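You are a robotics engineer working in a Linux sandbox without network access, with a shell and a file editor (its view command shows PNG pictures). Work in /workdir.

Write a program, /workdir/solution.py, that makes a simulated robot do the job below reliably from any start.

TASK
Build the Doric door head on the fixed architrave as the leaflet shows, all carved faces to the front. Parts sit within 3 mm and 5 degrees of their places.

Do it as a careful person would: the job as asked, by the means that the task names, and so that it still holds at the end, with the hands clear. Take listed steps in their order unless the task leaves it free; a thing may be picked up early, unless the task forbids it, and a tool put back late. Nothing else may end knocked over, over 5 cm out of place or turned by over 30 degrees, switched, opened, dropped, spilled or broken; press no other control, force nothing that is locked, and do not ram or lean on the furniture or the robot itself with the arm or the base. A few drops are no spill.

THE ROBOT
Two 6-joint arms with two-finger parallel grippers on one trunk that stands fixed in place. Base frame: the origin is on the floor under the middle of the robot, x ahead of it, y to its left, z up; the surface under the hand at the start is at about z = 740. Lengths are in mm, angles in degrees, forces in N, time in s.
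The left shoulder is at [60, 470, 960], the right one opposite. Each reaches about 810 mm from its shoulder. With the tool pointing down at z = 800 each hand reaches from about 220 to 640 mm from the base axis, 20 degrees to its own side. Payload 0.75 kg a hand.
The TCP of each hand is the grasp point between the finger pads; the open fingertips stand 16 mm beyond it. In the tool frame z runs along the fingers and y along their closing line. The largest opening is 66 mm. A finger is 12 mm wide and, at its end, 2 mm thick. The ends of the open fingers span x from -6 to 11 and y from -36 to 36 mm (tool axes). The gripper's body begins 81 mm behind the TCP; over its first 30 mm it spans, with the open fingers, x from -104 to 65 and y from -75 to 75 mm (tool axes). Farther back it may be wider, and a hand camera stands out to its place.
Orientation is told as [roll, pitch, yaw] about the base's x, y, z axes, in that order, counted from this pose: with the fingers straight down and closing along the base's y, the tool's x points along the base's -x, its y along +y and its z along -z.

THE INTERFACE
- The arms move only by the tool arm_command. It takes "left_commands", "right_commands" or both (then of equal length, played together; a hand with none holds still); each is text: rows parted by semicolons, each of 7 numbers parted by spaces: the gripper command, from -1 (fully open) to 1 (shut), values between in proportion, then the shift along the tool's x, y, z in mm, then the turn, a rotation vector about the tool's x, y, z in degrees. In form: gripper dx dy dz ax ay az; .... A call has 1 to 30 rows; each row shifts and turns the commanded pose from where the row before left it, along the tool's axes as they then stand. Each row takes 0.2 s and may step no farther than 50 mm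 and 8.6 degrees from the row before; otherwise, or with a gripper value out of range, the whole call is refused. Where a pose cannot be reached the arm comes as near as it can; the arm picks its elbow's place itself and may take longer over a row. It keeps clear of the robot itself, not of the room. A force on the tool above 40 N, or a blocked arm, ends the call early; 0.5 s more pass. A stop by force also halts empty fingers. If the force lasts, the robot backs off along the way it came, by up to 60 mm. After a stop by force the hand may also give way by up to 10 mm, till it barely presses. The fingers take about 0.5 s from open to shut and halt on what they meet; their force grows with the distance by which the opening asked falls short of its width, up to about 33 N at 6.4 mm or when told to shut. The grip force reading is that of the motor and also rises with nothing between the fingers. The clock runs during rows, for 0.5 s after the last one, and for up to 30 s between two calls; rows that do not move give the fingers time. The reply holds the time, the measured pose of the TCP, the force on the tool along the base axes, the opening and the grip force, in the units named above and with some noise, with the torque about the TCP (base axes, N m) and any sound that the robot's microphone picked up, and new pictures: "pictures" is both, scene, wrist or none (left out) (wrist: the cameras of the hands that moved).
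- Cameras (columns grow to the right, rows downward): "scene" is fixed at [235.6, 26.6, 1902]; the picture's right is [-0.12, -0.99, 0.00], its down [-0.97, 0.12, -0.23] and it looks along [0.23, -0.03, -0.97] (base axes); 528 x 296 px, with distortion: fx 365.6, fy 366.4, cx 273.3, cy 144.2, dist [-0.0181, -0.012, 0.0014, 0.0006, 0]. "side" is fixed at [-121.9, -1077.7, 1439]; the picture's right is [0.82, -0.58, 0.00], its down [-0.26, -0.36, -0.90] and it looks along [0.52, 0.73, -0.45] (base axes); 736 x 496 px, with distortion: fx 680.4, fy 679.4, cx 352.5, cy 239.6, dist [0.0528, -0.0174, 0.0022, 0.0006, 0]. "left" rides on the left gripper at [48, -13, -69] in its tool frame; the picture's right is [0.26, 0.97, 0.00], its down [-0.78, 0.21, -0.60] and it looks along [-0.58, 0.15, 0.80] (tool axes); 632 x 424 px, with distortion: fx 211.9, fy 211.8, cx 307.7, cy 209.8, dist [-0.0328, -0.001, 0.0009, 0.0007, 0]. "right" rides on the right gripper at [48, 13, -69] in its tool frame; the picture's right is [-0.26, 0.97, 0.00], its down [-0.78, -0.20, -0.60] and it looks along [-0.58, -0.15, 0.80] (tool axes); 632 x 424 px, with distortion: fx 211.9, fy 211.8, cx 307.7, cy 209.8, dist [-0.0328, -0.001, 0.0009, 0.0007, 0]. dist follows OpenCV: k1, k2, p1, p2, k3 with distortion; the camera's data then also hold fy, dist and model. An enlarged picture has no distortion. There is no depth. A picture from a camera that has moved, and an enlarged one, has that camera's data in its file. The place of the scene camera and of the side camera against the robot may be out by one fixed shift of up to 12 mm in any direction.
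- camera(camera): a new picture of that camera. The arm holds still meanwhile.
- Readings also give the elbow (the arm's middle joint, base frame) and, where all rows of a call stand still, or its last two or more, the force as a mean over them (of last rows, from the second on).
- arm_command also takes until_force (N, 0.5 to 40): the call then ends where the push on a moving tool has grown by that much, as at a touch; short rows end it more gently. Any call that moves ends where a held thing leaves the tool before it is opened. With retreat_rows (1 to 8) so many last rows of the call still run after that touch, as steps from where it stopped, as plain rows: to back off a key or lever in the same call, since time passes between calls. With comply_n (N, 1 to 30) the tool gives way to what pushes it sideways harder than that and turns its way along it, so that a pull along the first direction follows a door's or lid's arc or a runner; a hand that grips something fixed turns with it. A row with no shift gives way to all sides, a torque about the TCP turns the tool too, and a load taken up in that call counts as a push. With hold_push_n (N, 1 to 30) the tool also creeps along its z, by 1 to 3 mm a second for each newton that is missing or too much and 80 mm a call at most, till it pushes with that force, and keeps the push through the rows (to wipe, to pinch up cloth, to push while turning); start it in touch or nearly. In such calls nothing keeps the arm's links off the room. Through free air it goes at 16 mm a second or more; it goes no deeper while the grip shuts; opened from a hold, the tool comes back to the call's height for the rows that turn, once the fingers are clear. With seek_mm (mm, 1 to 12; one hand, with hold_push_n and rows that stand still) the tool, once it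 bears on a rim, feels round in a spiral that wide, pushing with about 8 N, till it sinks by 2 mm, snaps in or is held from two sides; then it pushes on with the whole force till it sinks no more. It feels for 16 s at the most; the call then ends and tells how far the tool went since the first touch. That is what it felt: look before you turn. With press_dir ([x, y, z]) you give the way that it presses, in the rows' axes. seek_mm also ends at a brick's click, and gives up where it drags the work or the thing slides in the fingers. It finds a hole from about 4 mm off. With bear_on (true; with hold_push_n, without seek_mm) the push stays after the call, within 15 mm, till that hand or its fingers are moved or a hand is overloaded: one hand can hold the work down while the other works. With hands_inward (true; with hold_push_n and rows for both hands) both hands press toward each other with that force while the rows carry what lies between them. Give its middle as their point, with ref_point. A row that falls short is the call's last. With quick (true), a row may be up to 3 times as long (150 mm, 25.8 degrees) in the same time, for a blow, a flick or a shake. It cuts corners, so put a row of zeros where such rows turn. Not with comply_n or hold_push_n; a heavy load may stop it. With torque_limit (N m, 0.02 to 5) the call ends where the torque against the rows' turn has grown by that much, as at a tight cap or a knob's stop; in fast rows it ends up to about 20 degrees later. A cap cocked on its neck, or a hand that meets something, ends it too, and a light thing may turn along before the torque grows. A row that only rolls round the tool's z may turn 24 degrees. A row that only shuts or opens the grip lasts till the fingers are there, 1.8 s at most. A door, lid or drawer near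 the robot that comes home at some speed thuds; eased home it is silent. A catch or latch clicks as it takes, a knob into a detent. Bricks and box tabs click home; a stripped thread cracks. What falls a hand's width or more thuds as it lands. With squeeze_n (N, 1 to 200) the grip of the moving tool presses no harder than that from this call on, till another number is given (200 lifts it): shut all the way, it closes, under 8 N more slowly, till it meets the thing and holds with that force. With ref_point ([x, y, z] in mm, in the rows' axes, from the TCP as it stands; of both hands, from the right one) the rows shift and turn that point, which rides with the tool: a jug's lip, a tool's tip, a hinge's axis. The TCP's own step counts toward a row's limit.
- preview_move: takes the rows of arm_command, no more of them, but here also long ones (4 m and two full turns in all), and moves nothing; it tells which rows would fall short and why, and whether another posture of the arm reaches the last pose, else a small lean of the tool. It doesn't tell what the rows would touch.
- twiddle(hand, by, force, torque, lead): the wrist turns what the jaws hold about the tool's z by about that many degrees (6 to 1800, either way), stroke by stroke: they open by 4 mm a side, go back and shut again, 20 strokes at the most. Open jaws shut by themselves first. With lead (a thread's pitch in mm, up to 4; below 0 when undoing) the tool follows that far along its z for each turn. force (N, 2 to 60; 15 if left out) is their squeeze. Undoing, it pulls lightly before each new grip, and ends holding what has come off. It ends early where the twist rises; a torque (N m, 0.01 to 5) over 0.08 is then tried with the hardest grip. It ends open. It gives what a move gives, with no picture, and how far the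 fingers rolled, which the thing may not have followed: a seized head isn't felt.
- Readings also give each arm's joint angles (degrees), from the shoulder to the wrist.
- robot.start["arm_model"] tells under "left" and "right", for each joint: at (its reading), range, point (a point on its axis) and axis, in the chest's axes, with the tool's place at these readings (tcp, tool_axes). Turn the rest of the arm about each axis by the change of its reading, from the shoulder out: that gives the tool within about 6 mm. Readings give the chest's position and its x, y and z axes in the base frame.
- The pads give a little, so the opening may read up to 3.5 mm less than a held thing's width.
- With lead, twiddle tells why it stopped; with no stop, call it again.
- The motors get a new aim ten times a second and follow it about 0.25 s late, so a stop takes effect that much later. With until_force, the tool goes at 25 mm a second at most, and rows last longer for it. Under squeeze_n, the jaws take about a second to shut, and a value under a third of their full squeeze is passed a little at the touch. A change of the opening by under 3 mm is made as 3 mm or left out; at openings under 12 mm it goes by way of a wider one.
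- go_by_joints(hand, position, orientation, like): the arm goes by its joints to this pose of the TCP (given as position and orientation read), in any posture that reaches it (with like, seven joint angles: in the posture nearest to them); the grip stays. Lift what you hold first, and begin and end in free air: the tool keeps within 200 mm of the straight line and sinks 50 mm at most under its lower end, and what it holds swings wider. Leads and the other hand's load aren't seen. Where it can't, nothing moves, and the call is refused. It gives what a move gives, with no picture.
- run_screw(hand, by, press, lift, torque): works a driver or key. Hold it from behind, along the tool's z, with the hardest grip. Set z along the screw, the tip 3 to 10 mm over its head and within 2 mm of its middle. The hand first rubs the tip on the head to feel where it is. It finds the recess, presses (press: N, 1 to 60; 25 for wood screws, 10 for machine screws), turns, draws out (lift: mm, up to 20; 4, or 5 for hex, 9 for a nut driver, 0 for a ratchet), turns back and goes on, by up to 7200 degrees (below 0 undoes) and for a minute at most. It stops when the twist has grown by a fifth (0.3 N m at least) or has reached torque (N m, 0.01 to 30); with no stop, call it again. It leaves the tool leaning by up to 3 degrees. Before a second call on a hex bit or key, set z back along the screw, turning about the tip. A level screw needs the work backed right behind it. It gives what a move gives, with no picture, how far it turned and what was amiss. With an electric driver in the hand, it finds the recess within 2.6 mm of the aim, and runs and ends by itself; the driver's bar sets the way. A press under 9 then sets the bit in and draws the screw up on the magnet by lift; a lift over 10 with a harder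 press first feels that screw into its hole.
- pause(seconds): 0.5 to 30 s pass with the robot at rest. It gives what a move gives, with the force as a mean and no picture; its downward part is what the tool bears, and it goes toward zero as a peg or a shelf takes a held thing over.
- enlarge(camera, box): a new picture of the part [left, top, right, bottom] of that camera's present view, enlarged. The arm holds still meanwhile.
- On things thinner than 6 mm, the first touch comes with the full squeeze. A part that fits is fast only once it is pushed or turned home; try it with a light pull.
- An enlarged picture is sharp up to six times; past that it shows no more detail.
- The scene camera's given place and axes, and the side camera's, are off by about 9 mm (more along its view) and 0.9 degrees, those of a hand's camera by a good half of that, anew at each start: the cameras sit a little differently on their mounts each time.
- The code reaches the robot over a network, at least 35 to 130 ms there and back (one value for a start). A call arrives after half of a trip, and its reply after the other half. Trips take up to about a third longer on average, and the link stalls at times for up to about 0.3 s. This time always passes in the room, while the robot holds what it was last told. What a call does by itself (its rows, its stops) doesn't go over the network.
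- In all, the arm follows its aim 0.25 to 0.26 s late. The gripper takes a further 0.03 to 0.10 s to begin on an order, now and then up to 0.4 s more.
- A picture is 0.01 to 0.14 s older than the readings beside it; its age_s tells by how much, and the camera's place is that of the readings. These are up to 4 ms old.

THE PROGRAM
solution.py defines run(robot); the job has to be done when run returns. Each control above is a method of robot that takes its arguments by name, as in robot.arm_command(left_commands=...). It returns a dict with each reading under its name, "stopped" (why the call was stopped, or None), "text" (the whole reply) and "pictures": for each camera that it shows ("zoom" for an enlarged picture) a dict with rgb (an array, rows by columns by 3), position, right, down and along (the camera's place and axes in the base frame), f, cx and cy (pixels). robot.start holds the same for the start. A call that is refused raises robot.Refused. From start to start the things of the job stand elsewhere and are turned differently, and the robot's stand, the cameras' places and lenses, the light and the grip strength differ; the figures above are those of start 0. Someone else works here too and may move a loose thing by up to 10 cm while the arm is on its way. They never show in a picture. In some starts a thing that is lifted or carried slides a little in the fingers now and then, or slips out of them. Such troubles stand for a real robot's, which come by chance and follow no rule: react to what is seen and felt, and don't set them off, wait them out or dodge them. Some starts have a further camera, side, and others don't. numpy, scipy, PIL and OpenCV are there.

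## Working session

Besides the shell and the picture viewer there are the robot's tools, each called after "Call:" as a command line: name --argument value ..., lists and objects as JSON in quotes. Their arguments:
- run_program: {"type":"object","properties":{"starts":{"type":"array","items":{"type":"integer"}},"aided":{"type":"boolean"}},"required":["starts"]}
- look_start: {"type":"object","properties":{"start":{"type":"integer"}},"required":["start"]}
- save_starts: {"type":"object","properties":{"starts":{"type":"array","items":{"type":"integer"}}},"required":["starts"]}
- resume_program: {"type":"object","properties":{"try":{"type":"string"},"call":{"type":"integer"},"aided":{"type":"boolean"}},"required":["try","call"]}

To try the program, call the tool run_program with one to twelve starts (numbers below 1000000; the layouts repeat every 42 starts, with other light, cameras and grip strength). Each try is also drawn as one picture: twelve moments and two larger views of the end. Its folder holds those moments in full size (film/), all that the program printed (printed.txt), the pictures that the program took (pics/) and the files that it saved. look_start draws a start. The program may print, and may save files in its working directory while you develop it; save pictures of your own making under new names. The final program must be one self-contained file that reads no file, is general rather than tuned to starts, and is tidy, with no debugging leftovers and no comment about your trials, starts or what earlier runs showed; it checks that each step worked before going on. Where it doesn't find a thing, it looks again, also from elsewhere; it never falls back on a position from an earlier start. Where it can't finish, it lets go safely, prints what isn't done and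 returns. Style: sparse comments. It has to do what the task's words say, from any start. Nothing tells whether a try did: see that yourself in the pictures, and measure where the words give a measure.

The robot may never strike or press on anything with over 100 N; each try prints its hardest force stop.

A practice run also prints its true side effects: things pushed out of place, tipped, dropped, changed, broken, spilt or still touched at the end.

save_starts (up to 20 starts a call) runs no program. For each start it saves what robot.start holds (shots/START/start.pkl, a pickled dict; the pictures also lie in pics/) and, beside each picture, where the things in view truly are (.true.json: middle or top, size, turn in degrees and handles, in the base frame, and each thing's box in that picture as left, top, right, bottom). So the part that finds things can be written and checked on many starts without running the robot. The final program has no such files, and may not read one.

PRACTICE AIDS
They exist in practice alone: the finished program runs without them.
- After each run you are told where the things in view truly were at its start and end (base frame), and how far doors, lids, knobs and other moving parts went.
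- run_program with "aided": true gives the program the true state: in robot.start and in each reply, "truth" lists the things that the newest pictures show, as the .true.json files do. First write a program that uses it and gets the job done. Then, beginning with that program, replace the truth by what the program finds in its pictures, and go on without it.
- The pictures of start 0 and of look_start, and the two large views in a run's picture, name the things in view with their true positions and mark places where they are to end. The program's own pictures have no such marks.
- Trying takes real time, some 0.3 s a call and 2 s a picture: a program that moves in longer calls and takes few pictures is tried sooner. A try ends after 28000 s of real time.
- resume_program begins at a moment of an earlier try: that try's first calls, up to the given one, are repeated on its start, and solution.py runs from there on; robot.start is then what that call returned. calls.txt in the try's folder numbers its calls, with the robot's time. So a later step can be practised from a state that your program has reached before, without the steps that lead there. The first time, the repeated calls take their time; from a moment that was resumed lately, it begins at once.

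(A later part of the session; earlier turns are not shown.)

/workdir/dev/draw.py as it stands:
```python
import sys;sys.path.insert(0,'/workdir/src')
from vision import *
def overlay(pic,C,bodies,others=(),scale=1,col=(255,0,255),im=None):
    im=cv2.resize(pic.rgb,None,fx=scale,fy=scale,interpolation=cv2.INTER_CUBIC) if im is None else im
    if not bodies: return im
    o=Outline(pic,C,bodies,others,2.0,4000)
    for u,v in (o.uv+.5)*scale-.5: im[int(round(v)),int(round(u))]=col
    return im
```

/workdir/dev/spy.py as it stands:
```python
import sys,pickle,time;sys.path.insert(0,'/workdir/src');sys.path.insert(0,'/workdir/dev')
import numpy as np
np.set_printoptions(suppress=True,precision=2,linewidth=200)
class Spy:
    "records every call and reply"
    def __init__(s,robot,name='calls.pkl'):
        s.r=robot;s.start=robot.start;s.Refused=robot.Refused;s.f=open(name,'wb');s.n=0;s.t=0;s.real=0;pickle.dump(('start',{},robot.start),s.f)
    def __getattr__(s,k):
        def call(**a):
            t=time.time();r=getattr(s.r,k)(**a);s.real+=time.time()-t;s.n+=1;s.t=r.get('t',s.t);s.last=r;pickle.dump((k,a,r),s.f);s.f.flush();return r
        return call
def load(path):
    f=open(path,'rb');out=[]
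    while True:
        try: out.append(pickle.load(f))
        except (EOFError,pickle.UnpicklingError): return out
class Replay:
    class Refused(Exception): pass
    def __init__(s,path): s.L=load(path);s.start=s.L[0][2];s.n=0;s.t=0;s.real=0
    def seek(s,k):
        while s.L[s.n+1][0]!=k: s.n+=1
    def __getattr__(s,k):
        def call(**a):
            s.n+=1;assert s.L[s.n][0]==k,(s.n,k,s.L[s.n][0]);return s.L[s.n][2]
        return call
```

```bash
cd /workdir; ls; wc -l src/*.py dev/*; cat src/geometry.py src/shapes.py
```

```text
dev
mont.py
ortho.py
pics
runs
shots
solution.py
src
start0
v
      189 src/arms.py
      143 src/geometry.py
      239 src/handling.py
      154 src/job.py
        7 src/notes.py
      131 src/overhead.py
      188 src/planning.py
      199 src/shapes.py
      211 src/vision.py
      201 src/world.py
        0 dev/__pycache__
       63 dev/ba.py
    13378 dev/ba0.pkl
    13402 dev/ba1.pkl
    13423 dev/ba2.pkl
       19 dev/brief.sh
       50 dev/dims.py
        8 dev/draw.py
       41 dev/harness.py
      120 dev/kin.py
       11 dev/offline.py
       64 dev/rig.py
       20 dev/seen.py
       14 dev/show.py
       17 dev/small.py
       25 dev/spy.py
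        7 dev/surveys.py
       26 dev/under.py
      359 dev/vis.py
    42709 total
from itertools import product

import cv2
import numpy as np
from scipy.spatial import ConvexHull, cKDTree

RAD = np.pi / 180
DOWN = np.diag([-1.0, 1.0, -1.0])
UP = np.array([0.0, 0.0, 1.0])
TABLE_Z = 740.0


# ---------------------------------------------------------------- poses (4 x 4, mm and degrees)

def vec(*a):
    return np.array(a, float)


def norm(v, axis=-1):
    return np.linalg.norm(v, axis=axis)


def unit(v):
    return v / norm(v)[..., None]


def rot(v):
    return cv2.Rodrigues(np.asarray(v, float) * RAD)[0]


def rotvec(R):
    v = vec(R[2, 1] - R[1, 2], R[0, 2] - R[2, 0], R[1, 0] - R[0, 1]) / 2
    sin, cos = norm(v), (np.trace(R) - 1) / 2
    if cos < -0.999:
        return cv2.Rodrigues(np.ascontiguousarray(R))[0].ravel() / RAD
    return v * np.arctan2(sin, cos) / RAD / max(sin, 1e-12)


def rx(deg):
    return rot((deg, 0, 0))


def ry(deg):
    return rot((0, deg, 0))


def rz(deg):
    return rot((0, 0, deg))


def pose(R=None, p=(0, 0, 0)):
    T = np.eye(4)
    if R is not None:
        T[:3, :3] = R
    T[:3, 3] = p
    return T


def at(x=0.0, y=0.0, z=0.0):
    return pose(None, (x, y, z))


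def inv(T):
    return pose(T[:3, :3].T, -T[:3, :3].T @ T[:3, 3])


def apply(T, P):
    if T.ndim > 2:
        return P @ T[:, :3, :3].transpose(0, 2, 1) + T[:, None, :3, 3]
    return P @ T[:3, :3].T + T[:3, 3]


def raised(T, by):
    return at(z=by) @ T


def apart(A, B):
    return norm(A[:3, 3] - B[:3, 3]), norm(rotvec(A[:3, :3].T @ B[:3, :3]))


def blend(A, B, s):
    return pose(A[:3, :3] @ rot(s * rotvec(A[:3, :3].T @ B[:3, :3])), (1 - s) * A[:3, 3] + s * B[:3, 3])


def nudge(T, d, about):
    """T shifted by d[:3] and turned by d[3:] about a point."""
    R = rot(d[3:])
    return pose(R @ T[:3, :3], about + R @ (T[:3, 3] - about) + d[:3])


def offset(T, T0, about):
    """The nudge that takes T0 to T."""
    D = T @ inv(T0)
    return np.r_[apply(D, about) - about, rotvec(D[:3, :3])]


def spread(mm, deg):
    return np.diag(np.r_[np.broadcast_to(mm, 3), np.broadcast_to(deg, 3)] ** 2.0)


class Chain:
    """An arm's joints: azimuth, shoulder, elbow, forearm roll, wrist pitch, wrist roll."""
    UPPER, FORE, HAND, CRANK = 305.94, 300.0, 199.7, 11.31
    LOW = vec(-115, -90, 24, -150, 14, -165)
    HIGH = vec(115, 66, 160, 150, 118, 165)
    FLANGE = np.array([[0, 0, 1.0], [0, 1, 0], [-1, 0, 0]])

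    def __init__(self, shoulder):
        self.shoulder = shoulder

    def frames(self, q):
        R1 = rz(q[0])
        elbow = self.shoulder + R1 @ ry(q[1] + self.CRANK)[:, 2] * self.UPPER
        R3 = R1 @ ry(q[1] + q[2] - 90)
        wrist = elbow + R3[:, 0] * self.FORE
        R4 = R3 @ rx(q[3])
        R5 = R4 @ ry(q[4])
        T = pose(R5 @ rx(q[5]) @ self.FLANGE, wrist + R5[:, 0] * self.HAND)
        axes = np.array([UP, R1[:, 1], R1[:, 1], R3[:, 0], R4[:, 1], R5[:, 0]])
        return T, np.array([self.shoulder, self.shoulder, elbow, wrist, wrist, wrist]), axes

    def tool(self, q):
        return self.frames(q)[0]

    def jacobian(self, q, about):
        _, points, axes = self.frames(q)
        return np.vstack([np.cross(axes, about - points).T * RAD, axes.T])

    def joints(self, T):
        """The angles for one tool pose or for an array of them; out of reach, the arm is straight."""
        x, y, z = np.moveaxis(T[..., :3, 3] - T[..., :3, 2] * self.HAND - self.shoulder, -1, 0)
        azimuth = np.arctan2(y, x)
        bend = np.arccos(np.clip((x * x + y * y + z * z - self.UPPER ** 2 - self.FORE ** 2) / (2 * self.UPPER * self.FORE), -1, 1))
        lean = np.arctan2(np.hypot(x, y), z) - np.arctan2(self.FORE * np.sin(bend), self.UPPER + self.FORE * np.cos(bend))
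        out = np.stack([np.cos(azimuth), np.sin(azimuth), 0 * x], -1)
        along = out * np.sin(lean + bend)[..., None] + UP * np.cos(lean + bend)[..., None]
        across = np.cross(UP, out)
        M = np.stack([along, across, np.cross(along, across)], -2) @ T[..., :3, :3] @ self.FLANGE.T
        return np.stack([azimuth, lean - self.CRANK * RAD, bend + self.CRANK * RAD, np.arctan2(M[..., 1, 0], -M[..., 2, 0]),
                         np.arccos(np.clip(M[..., 0, 0], -1, 1)), np.arctan2(M[..., 0, 1], M[..., 0, 2])], -1) / RAD

    def allows(self, q, slack=0.0):
        return ((q > self.LOW - slack) & (q < self.HIGH + slack)).all(-1)
from geometry import *


# ---------------------------------------------------------------- part models (x across, front towards -y, z up)

TABLE, CREAM, TAN, BRICK, WALNUT, PAPER, ROBOT, UNKNOWN = range(8)
REDNESS = vec(0.0, 0.18, 0.28, 0.5, 0.41, 0.15, 0.0, 0.0)


def inset(poly, by):
    d = unit(np.roll(poly, -1, 0) - poly)
    n = np.c_[-d[:, 1], d[:, 0]]
    n *= np.sign((n * (poly.mean(0) - poly)).sum())
    m = np.roll(n, 1, 0)
    return poly + by * (n + m) / (1 + (n * m).sum(1))[:, None]


def prism(poly, z0, z1, top=0.0, foot=0.0):
    poly = np.array(poly, float)
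    rings = [(poly, z0 + foot), (poly, z1 - top)] + [(inset(poly, c), z) for c, z in ((foot, z0), (top, z1)) if c]
    return np.vstack([np.c_[ring, np.full(len(ring), z)] for ring, z in rings])


def box(x0, x1, y0, y1, z0, z1, top=0.0, foot=0.0):
    return prism([(x0, y0), (x1, y0), (x1, y1), (x0, y1)], z0, z1, top, foot)


def circle(x, y, r, n=12):
    a = np.arange(n) * 2 * np.pi / n
    return np.c_[x + r * np.cos(a), y + r * np.sin(a)]


def hull2(points):
    return cv2.convexHull(np.round(points).astype('i4'))


class Shape:
    """A union of convex pieces, with points along its creases."""

    def __init__(self, *groups, edges=True):
        self.pieces = [np.array(v, float) for _, pieces in groups for v in pieces]
        self.stuff = [stuff for stuff, pieces in groups for _ in pieces]
        hulls = [ConvexHull(v) for v in self.pieces]
        self.planes = [h.equations[np.unique(h.equations.round(4), axis=0, return_index=True)[1]].astype('f4')
                       for h in hulls]
        self.corners = np.vstack(self.pieces)
        self.lo, self.hi = self.corners.min(0), self.corners.max(0)
        self.middle = (self.lo + self.hi) / 2
        if edges:
            self.trace(hulls)

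    def depth(self, P):
        return np.min([(P @ p[:, :3].T + p[:, 3]).max(-1) for p in self.planes], 0)

    def trace(self, hulls):
        rows = []
        for h in hulls:
            for f, k in product(range(len(h.simplices)), range(3)):
                n1, n2 = h.equations[f, :3], h.equations[h.neighbors[f, k], :3]
                if h.neighbors[f, k] > f and n1 @ n2 < 0.9999:
                    a, b = h.points[np.delete(h.simplices[f], k)]
                    length = norm(b - a)
                    s = np.arange(int(length / (0.6 if length < 100 else 1.5)) + 1)
                    rows.append(np.c_[a + np.outer((s + 0.5) / len(s), b - a),
                                      np.tile([*unit(b - a), *n1, *n2, length / len(s)], (len(s), 1)),
                                      (s * 0.618034 + 0.37 * len(rows)) % 1])
        e = np.vstack(rows)
        u, v = e[:, 6:9], np.cross(e[:, 3:6], e[:, 6:9])
        solid = sum((self.depth(e[:, :3] + 0.1 * (np.cos(w) * u + np.sin(w) * v)) < 0).astype(int)
                    for w in (np.arange(24) + 0.5) * np.pi / 12)
        smooth = (u * e[:, 9:12]).sum(1) > 0.82
        keep = np.where(smooth, solid <= 12, (np.abs(solid - 12) > 1) & (solid < 23))
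        self.P, self.tangent, self.face1, self.face2 = np.split(e[keep, :12], 4, 1)
        self.share, self.lot, self.smooth = e[keep, 12], e[keep, 13], smooth[keep]

    def cast(self, origin, rays, reach, stuff):
        """Shortens `reach` along each ray to its first hit, noting what was hit."""
        with np.errstate(divide='ignore', invalid='ignore'):
            a, b = (self.lo - origin) / rays, (self.hi - origin) / rays
            near, far = np.minimum(a, b).max(1), np.maximum(a, b).min(1)
            some = np.flatnonzero((near <= far) & (far > 0) & (near < reach))
            if not len(some):
                return
            d, best, what = rays[some].astype('f4').T, reach[some], stuff[some]
            for p, m in zip(self.planes, self.stuff):
                slope = p[:, :3] @ d
                t = -(p[:, :3] @ origin + p[:, 3] + 0.02).astype('f4')[:, None] / slope
                near = np.where(slope < 0, t, -1e9).max(0)
                hit = (near < np.where(slope >= 0, t, 1e9).min(0)) & (near > 0) & (near < best)
                best[hit], what[hit] = near[hit], m
            reach[some], stuff[some] = best, what


FRIEZE_Z, FRIEZE_H, BAND_H, SLOT_Z, CORONA_H = 57.0, 65.7, 35.0, 12.5, 17.0
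BAND_Y, CORONA_Y, CROWN_Y = -1.7, -12.35, -14.9
TENONS = (-171.0, -57.0, 57.0, 171.0)
SLOTS = tuple(50.0 * (i - 3.5) for i in range(8))


def tenon(x, z):
    return box(x - 12, x + 12, -6, 6, z, z + 12, 1.5)


def pins(x, y, z):
    return [prism(circle(s * x, y, 4), z, z + 9, 1.5) for s in (-1, 1)]


def architrave():
    regulae = [box(x - 26, x + 26, -22.5, -19.25, 48.3, 50.8) for x in TENONS]
    return Shape((TAN, [box(-225, 225, -40.2, 40, 0, 16.8, 0.8)] + [tenon(x, FRIEZE_Z) for x in TENONS]),
                 (CREAM, [box(-199, 199, -19.25, 20, 16.8, 50.8), box(-204, 204, -25.1, 20, 50.8, FRIEZE_Z, 0.6)] + regulae))


def triglyph():
    h = FRIEZE_H
    bars = [prism([(a, -15.9), (a + 4.1, -20), (b - 4.1, -20), (b, -15.9)], 0, 56)
            for a, b in ((-26, -8.7), (-8.7, 8.7), (8.7, 26))]
    return Shape((BRICK, [box(-26, 26, 4.25, 20, 0, h), box(-19.65, 19.65, -4.25, 4.25, 0, h),
                          box(-26, 26, -15.9, -4.25, 0, h), box(-26, 26, -20, -15.9, 56, h), tenon(0, h)] + bars))


def panel():
    rosette = np.vstack([np.insert(circle(0, 32.5, r, 20), 1, y, 1) for r, y in ((22.4, -11), (19.8, -15.9))])
    tongues = [box(a, b, -3.95, 3.95, 0, 65, 0.8, 0.8) for a, b in ((-36.9, -29), (29, 36.9))]
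    return Shape((CREAM, [box(-30.55, 30.55, -11, 17.1, 0, 65, 0.8, 0.8), rosette] + tongues))


def band():
    pieces = [box(-205, 205, -11, 21, 0, BAND_H), box(-205, 205, -21, -11, 0, SLOT_Z)]
    for a, b in zip((None,) + SLOTS, SLOTS + (None,)):
        left = [(-205, -11), (-205, -21)] if a is None else [(a + 9.05, -11), (a + 5.9, -21)]
        right = [(205, -21), (205, -11)] if b is None else [(b - 5.9, -21), (b - 9.05, -11)]
        pieces.append(prism(left + right, SLOT_Z, BAND_H))
    return Shape((CREAM, pieces), (TAN, pins(150, 3, BAND_H)))


def dentil():
    tail = prism([(-5.2, -1), (5.2, -1), (8.55, 9.7), (-8.55, 9.7)], 0, 22.3, 0.8, 0.8)
    return Shape((WALNUT, [box(-14, 14, -17.8, 0, 0, 22.3, 0.8, 0.8), tail]))


def corona():
    return Shape((CREAM, [box(-212.5, 212.5, -29, 29, 0, CORONA_H, 0.8, 0.8)]), (TAN, pins(120, -4, CORONA_H)))


def crown():
    rings = [np.array([(x, y, z) for x in (e - 226.5, 226.5 - e) for y in (e - 28.65, 28.65)])
             for z, e in ((0, 14), (4.5, 13.5), (8.5, 10.7), (12, 7), (15.5, 3.3), (19, 0.7), (22, 0), (25.8, 0))]
    return Shape((BRICK, [np.vstack(rings[:2]), np.vstack(rings[1:3]), np.vstack(rings[2:])]))


def leaflet():
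    strips = [[(x, 19.1 * k + t - 95, 31.75 * k) for x in (-210, 210) for k in (i, i + 1) for t in (0, 4)] for i in range(8)]
    return Shape((PAPER, strips + [box(-210, 210, -95, 95, 0, 3)]))


SHAPES = {make.__name__: make() for make in (architrave, triglyph, panel, band, dentil, corona, crown, leaflet)}


class Body:
    def __init__(self, kind, T=None, shape=None):
        self.kind, self.T, self.shape = kind, T, shape or SHAPES[kind]
        self.seat, self.facing = None, 0.0

    @property
    def middle(self):
        return apply(self.T, self.shape.middle)

    def moved(self, T):
        return Body(self.kind, T, self.shape)


def cast(bodies, origin, rays):
    reach, stuff = np.full(len(rays), 5000.0), np.full(len(rays), UNKNOWN)
    down = rays[:, 2] < -0.05
    t = (TABLE_Z - origin[2]) / rays[down, 2]
    x, y, _ = (origin + rays[down] * t[:, None]).T
    reach[down] = t + 40
    stuff[down] = np.where((x > 200) & (x < 950) & (np.abs(y) < 570), TABLE, UNKNOWN)
    for b in bodies:
        R = b.T[:3, :3]
        b.shape.cast((origin - b.T[:3, 3]) @ R, rays @ R, reach, stuff)
    return reach, stuff


def finger(s):
    blade = [(x, s * y, z) for x in (-5, 11) for y, z in ((-1, 18), (4, 18))]
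    waist = [(x, s * y, -31) for x in (-26, 22) for y in (2, 20)]
    root = [(x, s * y, z) for x in (-30, 31) for y in (4, 29) for z in (-40, -56)]
    slide = box(-20, 22, min(4 * s, 29 * s), max(4 * s, 29 * s), -75, -50)
    return Shape((ROBOT, [blade + waist, waist + root, slide]), edges=False)


FINGERS = {s: finger(s) for s in (-1, 1)}


def fingers(tool, opening):
    return [Body('finger', tool @ at(y=s * opening / 2), shape) for s, shape in FINGERS.items()]
Body.__getstate__ = lambda b: {k: v for k, v in b.__dict__.items() if k != 'shape'}  #Dwc: dev/__pycache__: Is a directory
```

```bash
cd /workdir; cat src/vision.py
```

```text
from shapes import *


# ---------------------------------------------------------------- fitting the models to edges in pictures

def sample(image, where):
    where = where.astype('f4')
    return cv2.remap(image, where[..., 0], where[..., 1], cv2.INTER_LINEAR, borderMode=cv2.BORDER_REPLICATE)


def camera_pose(data):
    u, _, v = np.linalg.svd(np.array([data['right'], data['down'], data['along']]).T)
    return pose(u @ v, data['position'])


class Picture:
    def __init__(self, data):
        self.rgb, self.given = data['rgb'], camera_pose(data)
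        self.size = np.array(self.rgb.shape[1::-1])
        self.f, self.c = vec(data['f'], data.get('fy', data['f'])), vec(data['cx'], data['cy'])
        self.dist = np.zeros(5) if data.get('dist') is None else np.array(data['dist'], float)
        self.tone = cv2.GaussianBlur(np.sqrt(self.rgb.astype('f4') + 6), (0, 0), 0.8)
        self.gx, self.gy = (cv2.Scharr(self.tone, -1, a, b, scale=1 / 32) for a, b in ((1, 0), (0, 1)))
        self.red = 2 * np.log(self.tone[..., 0] / self.tone[..., 1])
        self.grain = max(0.025, float(np.median(norm(self.gx[::3, ::3]))))

    def project(self, Q):
        x, y = (Q[:, :2] / np.maximum(Q[:, 2:], 1.0)).T
        k1, k2, p1, p2, k3 = self.dist
        r = np.minimum(x * x + y * y, 1.3 * norm(self.c / self.f) ** 2)
        g = 1 + r * (k1 + r * (k2 + r * k3))
        return np.c_[x * g + 2 * p1 * x * y + p2 * (r + 2 * x * x), y * g + p1 * (r + 2 * y * y) + 2 * p2 * x * y] * self.f + self.c

    def inside(self, uv, border=3):
        return ((uv > border) & (uv < self.size - 1 - border)).all(1)


class Outline:
    """The edge points of some bodies that a picture should show."""

    def __init__(self, pic, C, bodies, others, spacing=4.0, most=400):
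        self.pic, eye, parts = pic, C[:3, 3], []
        for k, b in enumerate(bodies):
            s, M = b.shape, inv(C) @ b.T
            Q = apply(M, s.P)
            uv = pic.project(Q)
            step = norm(pic.project(Q + s.tangent @ M[:3, :3].T) - uv)
            view = s.P - inv(M)[:3, 3]
            rim = (view * s.face1).sum(1) * (view * s.face2).sum(1) < 0
            ok = (Q[:, 2] > 8) & pic.inside(uv) & (rim | ~s.smooth) & (step * Q[:, 2] > 0.15 * pic.f[0])
            share = step * s.share
            i = np.flatnonzero(ok & (s.lot < share / max(spacing, share[ok].sum() / (2.5 * most))))
            parts.append((np.full(len(i), k), s.P[i], s.tangent[i], apply(b.T, s.P[i]), s.tangent[i] @ b.T[:3, :3].T))
        who, P, tangent, X, t = (np.concatenate(c) for c in zip(*parts))
        rays, everything = unit(X - eye), list(bodies) + list(others)
        ok = cast(everything, eye, rays)[0] > norm(X - eye) - 0.4
        aside = unit(np.cross(t[ok], rays[ok])) * 2.5 / pic.f[0]
        sides = cast(everything, eye, np.vstack([rays[ok] - aside, rays[ok] + aside]))[1].reshape(2, -1)
        clear = (sides != ROBOT).all(0)
        ok[ok], sides = clear, sides[:, clear]
        self.who, self.P, self.tangent = who[ok], P[ok], tangent[ok]
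        self.known, self.step = (sides != UNKNOWN).all(0), REDNESS[sides[1]] - REDNESS[sides[0]]
        self.place(C, bodies)

    def place(self, C, bodies):
        T = (inv(C) @ np.array([b.T for b in bodies]))[self.who]
        self.Q = np.einsum('nij,nj->ni', T[:, :3, :3], self.P) + T[:, :3, 3]
        self.uv = self.pic.project(self.Q)
        t = self.pic.project(self.Q + 0.1 * np.einsum('nij,nj->ni', T[:, :3, :3], self.tangent)) - self.uv
        self.normal = np.c_[t[:, 1], -t[:, 0]] / (norm(t)[:, None] + 1e-12)

    def search(self, reach):
        """The best few picture edges across each point, and how well they suit it."""
        pic, n = self.pic, self.normal
        s = np.arange(-reach - 2, reach + 3)
        line = self.uv[:, None] + s[None, :, None] * n[:, None]
        t = 1.5 * np.c_[-n[:, 1], n[:, 0]][:, None]
        gx, gy = (sum(sample(g, line + k * t) for k in (-1, 0, 1)) / 3 for g in (pic.gx, pic.gy))
        nx, ny = n[:, 0, None, None], n[:, 1, None, None]
        across, along, red = norm(gx * nx + gy * ny), norm(gy * nx - gx * ny), sample(pic.red, line)
        a, m, b = across[:, 1:-3], across[:, 2:-2], across[:, 3:-1]
        peak = (m >= a) & (m > b) & (m > 2 * along[:, 2:-2]) & (m > 2 * pic.grain)
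        miss = (red[:, 4:] - red[:, :-4] - self.step[:, None]) / (0.11 + 0.3 * np.abs(self.step[:, None]))
        suits = np.where(self.known[:, None], 0.15 + 0.85 * np.exp(-0.5 * miss ** 2), 0.6)
        worth = peak * suits * m / (m + 5 * pic.grain)
        where = s[2:-2] + peak * 0.5 * (a - b) / np.minimum(a - 2 * m + b, -1e-9)
        top = np.argsort(-worth, 1)[:, :4]
        self.worth = np.take_along_axis(worth, top, 1)
        self.found = self.uv[:, None] + np.take_along_axis(where, top, 1)[..., None] * n[:, None]
        # parallel model edges close by compete for the same picture edge
        j = cKDTree(self.uv).query(self.uv, list(range(1, min(len(n), 12) + 1)))[1]
        to = self.uv[j] - self.uv[:, None]
        off = (to * n[:, None]).sum(2)
        beside = (np.abs((n[j] * n[:, None]).sum(2)) > 0.985) & (norm(to) < 20)
        self.rivals = np.c_[np.where(beside & (off < -0.5), off, -99).max(1), np.where(beside & (off > 0.5), off, 99).min(1)]

    def match(self, sigma):
        """Each point's distance to its edge and that match's weight."""
        d = ((self.found - self.uv[:, None]) * self.normal[:, None]).sum(2)
        near = np.exp(-0.5 * (d / sigma) ** 2)
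        rivals = np.exp(-0.5 * ((d[..., None] - self.rivals[:, None]) / sigma) ** 2).sum(2)
        p = self.worth * near
        own = p * near / (near + rivals + 1e-12)
        self.fit = p.max(1)
        return (own * d).sum(1) / (own.sum(1) + 1e-9), own.sum(1) / (p.sum(1) + 0.15)

    def pull(self):
        """Pixels along the normal per mm of motion, in the camera's axes."""
        n = self.normal * self.pic.f / self.Q[:, 2:]
        return np.c_[n, -(n * self.Q[:, :2]).sum(1) / self.Q[:, 2]]


class Fit:
    """Fits a camera's pose and those of some bodies to pictures taken from one place.

    `camera` and the values of `priors` are an expected pose and its covariance; bodies without one stay put.
    """

    def __init__(self, pics, C, camera, bodies, priors, others=(), sigmas=(2.5, 1.6, 1.0, 0.8), most=400):
        self.C, self.bodies = C, [b.moved(b.T) for b in bodies]
        for turn, sigma in enumerate(sigmas):
            if turn in (0, len(sigmas) // 2):
                self.outlines = [Outline(p, self.C, self.bodies, others, 4.0, most) for p in pics]
                self.outlines = [o for o in self.outlines if len(o.who)]
            for o in self.outlines:
                o.search(int(2.5 * sigma + 2))
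            for _ in range(4):
                self.improve(sigma, camera, [priors.get(b) for b in bodies])
        count, hits = np.zeros(len(bodies)), np.zeros(len(bodies))
        for o in self.outlines:
            o.match(0.9)
            count += np.bincount(o.who, minlength=len(bodies))
            hits += np.bincount(o.who, o.fit, len(bodies))
        self.score, self.support = hits.sum() / max(count.sum(), 1), hits.sum() - 0.2 * count.sum()
        self.T, self.count = {b: c.T for b, c in zip(bodies, self.bodies)}, dict(zip(bodies, count))
        self.scores = dict(zip(bodies, hits / np.maximum(count, 1)))

    def improve(self, sigma, camera, priors):
        free = [k for k, prior in enumerate(priors) if prior]
        poses = [self.C] + [self.bodies[k].T for k in free]
        middles = np.array([b.middle for b in self.bodies])
        pivots = [self.C[:3, 3]] + [middles[k] for k in free]
        H, g = np.zeros((6 * len(poses),) * 2), np.zeros(6 * len(poses))
        for o in self.outlines:
            d, w = o.match(sigma)
            pull, X = o.pull() @ self.C[:3, :3].T, apply(self.C, o.Q)
            own = np.c_[pull, np.cross(X - middles[o.who], pull) * RAD]
            J = np.hstack([-np.c_[pull, np.cross(X - pivots[0], pull) * RAD]] + [own * (o.who == k)[:, None] for k in free])
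            w = w / (2 * max(sigma, 1.0)) ** 2
            H += J.T @ (J * w[:, None])
            g += J.T @ (w * d)
        for i, (expected, cov) in enumerate([camera or (self.C, 1e-12 * np.eye(6))] + [priors[k] for k in free]):
            block, W = slice(6 * i, 6 * i + 6), np.linalg.inv(cov)
            H[block, block] += W
            g[block] -= W @ offset(poses[i], expected, pivots[i])
        self.cov = np.linalg.inv(H)
        poses = [nudge(T, d, about) for T, d, about in zip(poses, 1.2 * (self.cov @ g).reshape(-1, 6), pivots)]
        self.C = poses[0]
        for k, T in zip(free, poses[1:]):
            self.bodies[k].T = T
        for o in self.outlines:
            o.place(self.C, self.bodies)


def edge_maps(pic, blur, small):
    """Per edge direction: how much of an edge, and of a step in redness, lies near each pixel."""
    xx, xy, yy = ((a * b).sum(2) for a, b in ((pic.gx, pic.gx), (pic.gx, pic.gy), (pic.gy, pic.gy)))
    red_x, red_y = (cv2.Sobel(pic.red, -1, a, b, scale=1 / 8) for a, b in ((1, 0), (0, 1)))
    maps = []
    for w in np.arange(8, dtype='f4') * np.float32(np.pi / 8):
        c, s = np.cos(w), np.sin(w)
        power = np.maximum(c * c * xx + 2 * c * s * xy + s * s * yy, 0)
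        facing = np.square(np.square(power / (xx + yy + 1e-9)))
        both = np.dstack([facing * power / (power + (6 * pic.grain) ** 2), facing * (c * red_x + s * red_y)])
        both = cv2.resize(both, None, fx=1 / small, fy=1 / small, interpolation=cv2.INTER_AREA)
        edge, step = cv2.split(cv2.GaussianBlur(both, (0, 0), blur / small) * blur)
        maps.append(np.dstack([edge - cv2.blur(edge, (int(8 * blur / small) | 1,) * 2), np.clip(2.5 * step, -0.6, 0.6)]))
    return np.array(maps)


def rough_poses(pic, C, bodies, others, reach, rolls, backs, blur=3.0, keep=4):
    """Camera poses, panned by up to `reach` pixels, from which the bodies would look as pictured."""
    o = Outline(pic, C, bodies, others, 5.0, 120)
    if len(o.who) < 12:
        return []
    small = 2
    maps = edge_maps(pic, blur, small)
    some = np.random.default_rng(0).permutation(len(o.who))[:450]
    angle = np.round(np.arctan2(o.normal[some, 1], o.normal[some, 0]) / np.pi * 8).astype(int) % 16
    step = (o.step * o.known)[some] * np.where(angle < 8, 1, -1)
    Q, uv = o.Q[some], o.uv[some]
    z = unit(np.median(Q, 0))
    x = unit(np.cross([0, 1, 0], z))
    axes = np.array([x, np.cross(z, x), z])
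    slopes = [(pic.project(Q @ rot(0.1 * a).T) - uv) * 10 for a in axes] + [pic.project(Q + z) - uv]
    g = np.arange(-int(reach / blur), int(reach / blur) + 1) * blur / pic.f[0] / RAD
    pans = np.array([p for p in product(g, g) if np.hypot(*p) <= 1.05 * g[-1]])
    panned = (pans[:, :1, None] * slopes[0] + pans[:, 1:, None] * slopes[1]).astype('f4') / small
    h, w = maps.shape[1:3]
    found = []
    for roll, back in product(rolls, backs):
        u, v = (panned + ((uv + roll * slopes[2] + back * slopes[3] + 0.5) / small).astype('f4')).astype('i4').transpose(2, 0, 1)
        seen = (u >= 0) & (u < w) & (v >= 0) & (v < h)
        got = maps.reshape(-1, 2)[np.where(seen, (angle % 8 * h + v) * w + u, 0)]
        score = ((got[..., 0] + 3 * got[..., 1] * step) * seen).mean(1)
        found += [(score[i], *pans[i], roll, back) for i in np.argsort(-score)[:40]]
    best = []
    for f in np.array(sorted(found, reverse=True)):
        if len(best) < keep and all(norm(f[1:3] - other[1:3]) * RAD * pic.f[0] > 2.2 * blur for other in best):
            best.append(f)
    return [C @ inv(pose(rot(f[1:4] @ axes), f[4] * z)) for f in best]
```

```bash
cd /workdir; cat src/arms.py src/notes.py; cat dev/harness.py
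```

```text
from vision import *
from notes import *


# ---------------------------------------------------------------- the arms: calibration and control

PAD = vec(2, 0, 8)


class Setback(Exception):
    """A step didn't work; the state has to be looked at afresh."""


class Arm:
    """One arm. Its true tool pose is base * chain(readings + offsets), learnt from what its camera sees."""
    OPEN = 66.0
    FRICTION = vec(0.13, 0.84, 0.32, 0.18, 0.12, 0.11)
    # joint offsets, camera mount, base, and joint errors that hold only near one posture
    DOUBT = np.r_[1.2, 1.2, 1.2, 2, 2, 2.5, [5] * 3, [0.5] * 3, 16, 16, 2, 0.3, 0.3, 1, 0.05, 0.08, 0.1, 0.12, 0.12, 0.12]

    def __init__(self, name, start):
        self.name, self.side = name, 1 if name == 'left' else -1
        self.chain = Chain(vec(*start['arm_model'][name]['point'][1]) + np.round(start['chest position']))
        self.x, self.cov = np.zeros(24), np.diag(self.DOUBT ** 2)
        self.opening, self.known_aim, self.parked = self.OPEN, False, False
        self.held = self.hold = self.release = None
        self.q = self.aim = None
        self.read(start)
        self.lens = inv(self.chain.tool(self.q)) @ camera_pose(start['pictures'][name])
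        self.aim, self.bias, self.heading = self.q.copy(), np.zeros(6), np.zeros(6)

    def read(self, reply):
        roll, pitch, yaw = reply[self.name + '_orientation']
        q = self.chain.joints(pose(rz(yaw) @ ry(pitch) @ rx(roll) @ DOWN, reply[self.name + '_position']))
        if self.q is not None:
            self.forget(np.exp(-(np.abs(q - self.q).max() / 25) ** 2))
        self.q, self.gap, self.angles = q, reply[self.name + '_finger_gap'], reply[self.name + '_joint angles']

    def forget(self, keep):
        scale = np.r_[np.ones(18), np.full(6, keep)]
        self.x, self.cov = self.x * scale, self.cov * np.outer(scale, scale) + np.diag((1 - scale ** 2) * self.DOUBT ** 2)

    def base(self):
        return nudge(np.eye(4), self.x[12:18], self.chain.shoulder)

    def tool(self, q=None):
        return self.base() @ self.chain.tool((self.q if q is None else q) + self.x[:6] + self.x[18:])

    def joints(self, T):
        return self.chain.joints(inv(self.base()) @ T) - self.x[:6] - self.x[18:]

    def mount(self):
        return nudge(self.lens, self.x[6:12], self.lens[:3, 3])

    def expect(self, q):
        """The camera's pose at these readings, its covariance and its slope against the calibration."""
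        T = self.tool(q)
        C = T @ self.mount()
        J = self.chain.jacobian(q + self.x[:6], apply(inv(self.base()), C[:3, 3]))
        base = np.eye(6)
        base[:3, 3:] = np.cross(np.eye(3), C[:3, 3] - self.chain.shoulder).T * RAD
        H = np.hstack([J, np.kron(np.eye(2), T[:3, :3]), base, J])
        return C, H @ self.cov @ H.T + spread(0.15, 0.05), H

    def learn(self, q, seen, seen_cov):
        C, S, H = self.expect(q)
        gain = self.cov @ H.T @ np.linalg.inv(S)
        change = gain @ offset(seen, C, C[:3, 3])
        self.x = self.x + change
        self.cov = self.cov - gain @ (S - seen_cov) @ gain.T + np.diag((0.04 * change) ** 2 + (0.002 * self.DOUBT) ** 2)

    def sag(self, q):
        _, points, _ = self.chain.frames(q)
        elbow, wrist = norm((points[2:4] - points[0])[:, :2])
        return vec(0, -0.0013 * elbow - 0.0018 * wrist, -0.0017 * (wrist - elbow), 0, 0, 0)

    def lead(self, path):
        """The aims that draw the joints along a path against their friction."""
        aims, last = [], self.q.copy()
        for q in path:
            moves = np.abs(q - last) > 0.02
            self.heading = np.where(moves, np.sign(q - last), self.heading)
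            last = np.where(moves, q, last)
            aims.append(q + self.bias + self.sag(q) + self.heading * self.FRICTION)
        return aims

    def note_lag(self, share):
        """Whatever a joint trails its aim by, beyond its sag and friction, is put down to bias."""
        self.bias = self.bias + share * (self.aim - self.q - self.sag(self.q) - self.heading * self.FRICTION - self.bias)

    def correction(self, error, about, weights):
        """Joint changes for a small error; joints that would have to turn round are left out where they can be."""
        J, e = weights @ self.chain.jacobian(self.q, about), weights @ error
        best = (e @ e, np.zeros(6))
        for used in product((0, 1), repeat=6):
            A = J * used
            d = np.linalg.solve(A.T @ A + 0.3 * np.eye(6), A.T @ e)
            slop = (0.03 + 0.15 * self.FRICTION * (d * self.heading < 0)) * norm(A, 0)
            cost = norm(A @ d - e) ** 2 + slop @ slop
            if cost < best[0]:
                best = (cost, d)
        return best[1]

    def rows(self, aims):
        rows, T = [], self.chain.tool(self.aim)
        for aim in aims:
            step = inv(T) @ self.chain.tool(aim)
            T = T @ step
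            rows.append(' '.join('%.4f' % v for v in (1 - 2 * self.opening / self.OPEN, *step[:3, 3], *rotvec(step[:3, :3]))))
        return ';'.join(rows)


class Arms:
    def __init__(self, robot):
        self.robot = robot
        self.both = [Arm(name, robot.start) for name in ('left', 'right')]

    def read(self, reply):
        for arm in self.both:
            arm.read(reply)
            if arm.held:
                arm.held.T = arm.tool() @ arm.hold
        return reply

    def take_aim(self, arm):
        """Makes the robot's commanded pose a known one again; for free air only."""
        if not arm.known_aim:
            aim = arm.q + arm.sag(arm.q)
            T = arm.chain.tool(aim)
            R = T[:3, :3] @ DOWN
            turns = vec(np.arctan2(R[2, 1], R[2, 2]), -np.arcsin(R[2, 0]), np.arctan2(R[1, 0], R[0, 0])) / RAD
            try:
                self.read(self.robot.go_by_joints(hand=arm.name, position=T[:3, 3].tolist(), orientation=turns.tolist(),
                                                  like=list(arm.angles)))
            except self.robot.Refused:
                return
            arm.aim, arm.bias, arm.heading, arm.known_aim = aim, np.zeros(6), np.zeros(6), True

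    def send(self, aims, rest=1, **options):
        """Plays equally long lists of joint aims, cut into rows that the robot takes."""
        paths = {arm: [arm.aim] for arm in aims}
        for step in zip(*aims.values()):
            n = 1
            for (arm, path), aim in zip(paths.items(), step):
                mm, deg = apart(arm.chain.tool(path[-1]), arm.chain.tool(aim))
                n = max(n, int(max(mm / 44, deg / 7.8, np.abs(aim - path[-1]).max() / 12)) + 1)
            for path, aim in zip(paths.values(), step):
                path += list(np.linspace(path[-1], aim, n + 1)[1:])
        paths = {arm: path[1:] + path[-1:] * rest for arm, path in paths.items()}
        for i in range(0, max(map(len, paths.values())), 30):
            rows = {arm.name + '_commands': arm.rows(path[i:i + 30]) for arm, path in paths.items()}
            reply = self.read(self.robot.arm_command(**rows, **options))
            for arm, path in paths.items():
                arm.aim = path[i:i + 30][-1]
            if reply['stopped']:
                for arm in paths:
                    arm.aim, arm.bias, arm.known_aim = arm.q + arm.sag(arm.q), np.zeros(6), False
                raise Setback('a move was stopped: %s' % reply['stopped'])

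    def follow(self, paths, rest=1, learn=1.0):
        self.send({arm: arm.lead(path) for arm, path in paths.items()}, rest)
        for arm in paths:
            arm.note_lag(learn)

    def glide(self, goals, step=12.0, **options):
        """Moves the tools along straight lines."""
        n = max(int(max(mm / step, deg / 6)) + 1 for mm, deg in (apart(arm.tool(), T) for arm, T in goals.items()))
        self.follow({arm: [arm.joints(blend(arm.tool(), T, (i + 1) / n)) for i in range(n)] for arm, T in goals.items()}, **options)

    def settle(self, goals, slack, turn, axes=None, points=None, tries=4):
        """Brings the tools to their goals within `slack` mm along the axes; tells by how many times that it missed."""
        for attempt in range(tries + 1):
            paths, worst = {}, 0
            for arm, T in goals.items():
                weights = np.kron(np.eye(2), (T[:3, :3] if axes is None else axes).T) / np.r_[slack, [turn] * 3][:, None]
                about = apply(arm.tool(), points[arm] if points else PAD)
                error = offset(T, arm.tool(), about)
                note('   settle', arm.name[0], error, np.abs(weights @ error).max())  #D
                worst = max(worst, np.abs(weights @ error).max())
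                if np.abs(weights @ error).max() > 1:
                    paths[arm] = [arm.q + 0.85 * arm.correction(error, about, weights)]
            if not paths or attempt == tries:
                return worst
            self.follow(paths)

    def grip(self, openings, wait=2):
        for arm, mm in openings.items():
            arm.opening = float(np.clip(mm, 0, arm.OPEN))
        self.send({arm: [arm.aim] for arm in openings}, wait)
import numpy as np,time
np.set_printoptions(suppress=True,precision=1,linewidth=200)
LOG={}
def note(*a):
    if 'f' in LOG: print(*[round(float(x),2) if isinstance(x,(float,np.floating)) else x for x in a],file=LOG['f'],flush=True)
def keep(*a,**k):
    if 'keep' in LOG: LOG['keep'](*a,**k)
import sys,os,time,traceback;sys.path.insert(0,'/workdir/dev')
from spy import *
import notes
from job import *
from draw import overlay
def start(robot,spy=True):
    r=Spy(robot) if spy else robot;notes.LOG['f']=open('log.txt','w');n=[0];f=open('seen.pkl','wb')
    def keep(tag,pics,C,bodies,extra=None):
        if tag=='survey': cv2.imwrite('survey%d.jpg'%r.n,overlay(pics,C,bodies)[...,::-1]);return
        d=dict(tag=tag,n=r.n,k=len(pics),C=C,bodies=[(b.kind,b.T.copy(),b.seat) for b in bodies])
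        if tag=='look': d.update(arm=extra.name,tool=extra.tool(),gap=extra.gap,q=extra.q,x=extra.x,held=bodies.index(extra.held) if extra.held else None);notes.note('   #',r.n)
        pickle.dump(d,f);f.flush()
    notes.LOG['keep']=keep
    return r
def save(J,r,base=0):
    J.robot=None;s=J.__dict__.pop('sight',None);J.__dict__.pop('view_fit',None);pickle.dump(J,open('state%d.pkl'%(r.n+base),'wb'));J.robot=r;J.sight=s;note('SAVED',r.n+base,'t',r.t,'real',r.real,'cpu',time.process_time())
def restore(path,r):
    J=pickle.load(open(path,'rb'));J.robot=r
    for b in J.bodies: b.shape=SHAPES[b.kind]
    return J
def drive(robot,state=None,limit=6,until=None):
    r=start(robot);base=int(state.split('state')[-1][:-4]) if state else 0;fails=0
    try:
        if state: J=restore('/workdir/runs/'+state,r)
        else:
            J=Job(r)
            for arm in J.both: J.take_aim(arm)
            for arm in J.both: J.park(arm)
            J.first_survey()
            for arm in J.both: J.calibrate(arm)
        trouble=False
        while fails<limit:
            try:
                if trouble: J.clear_hands();J.survey();trouble=False
                save(J,r,base)
                if until and until(J): break
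                if not J.step(): J.audit();J.clear_hands();note('DONE');break
            except Setback as e:
                note('SETBACK',r.n+base,e);fails+=1;trouble=True
        save(J,r,base)
    except Exception: note(traceback.format_exc())
```

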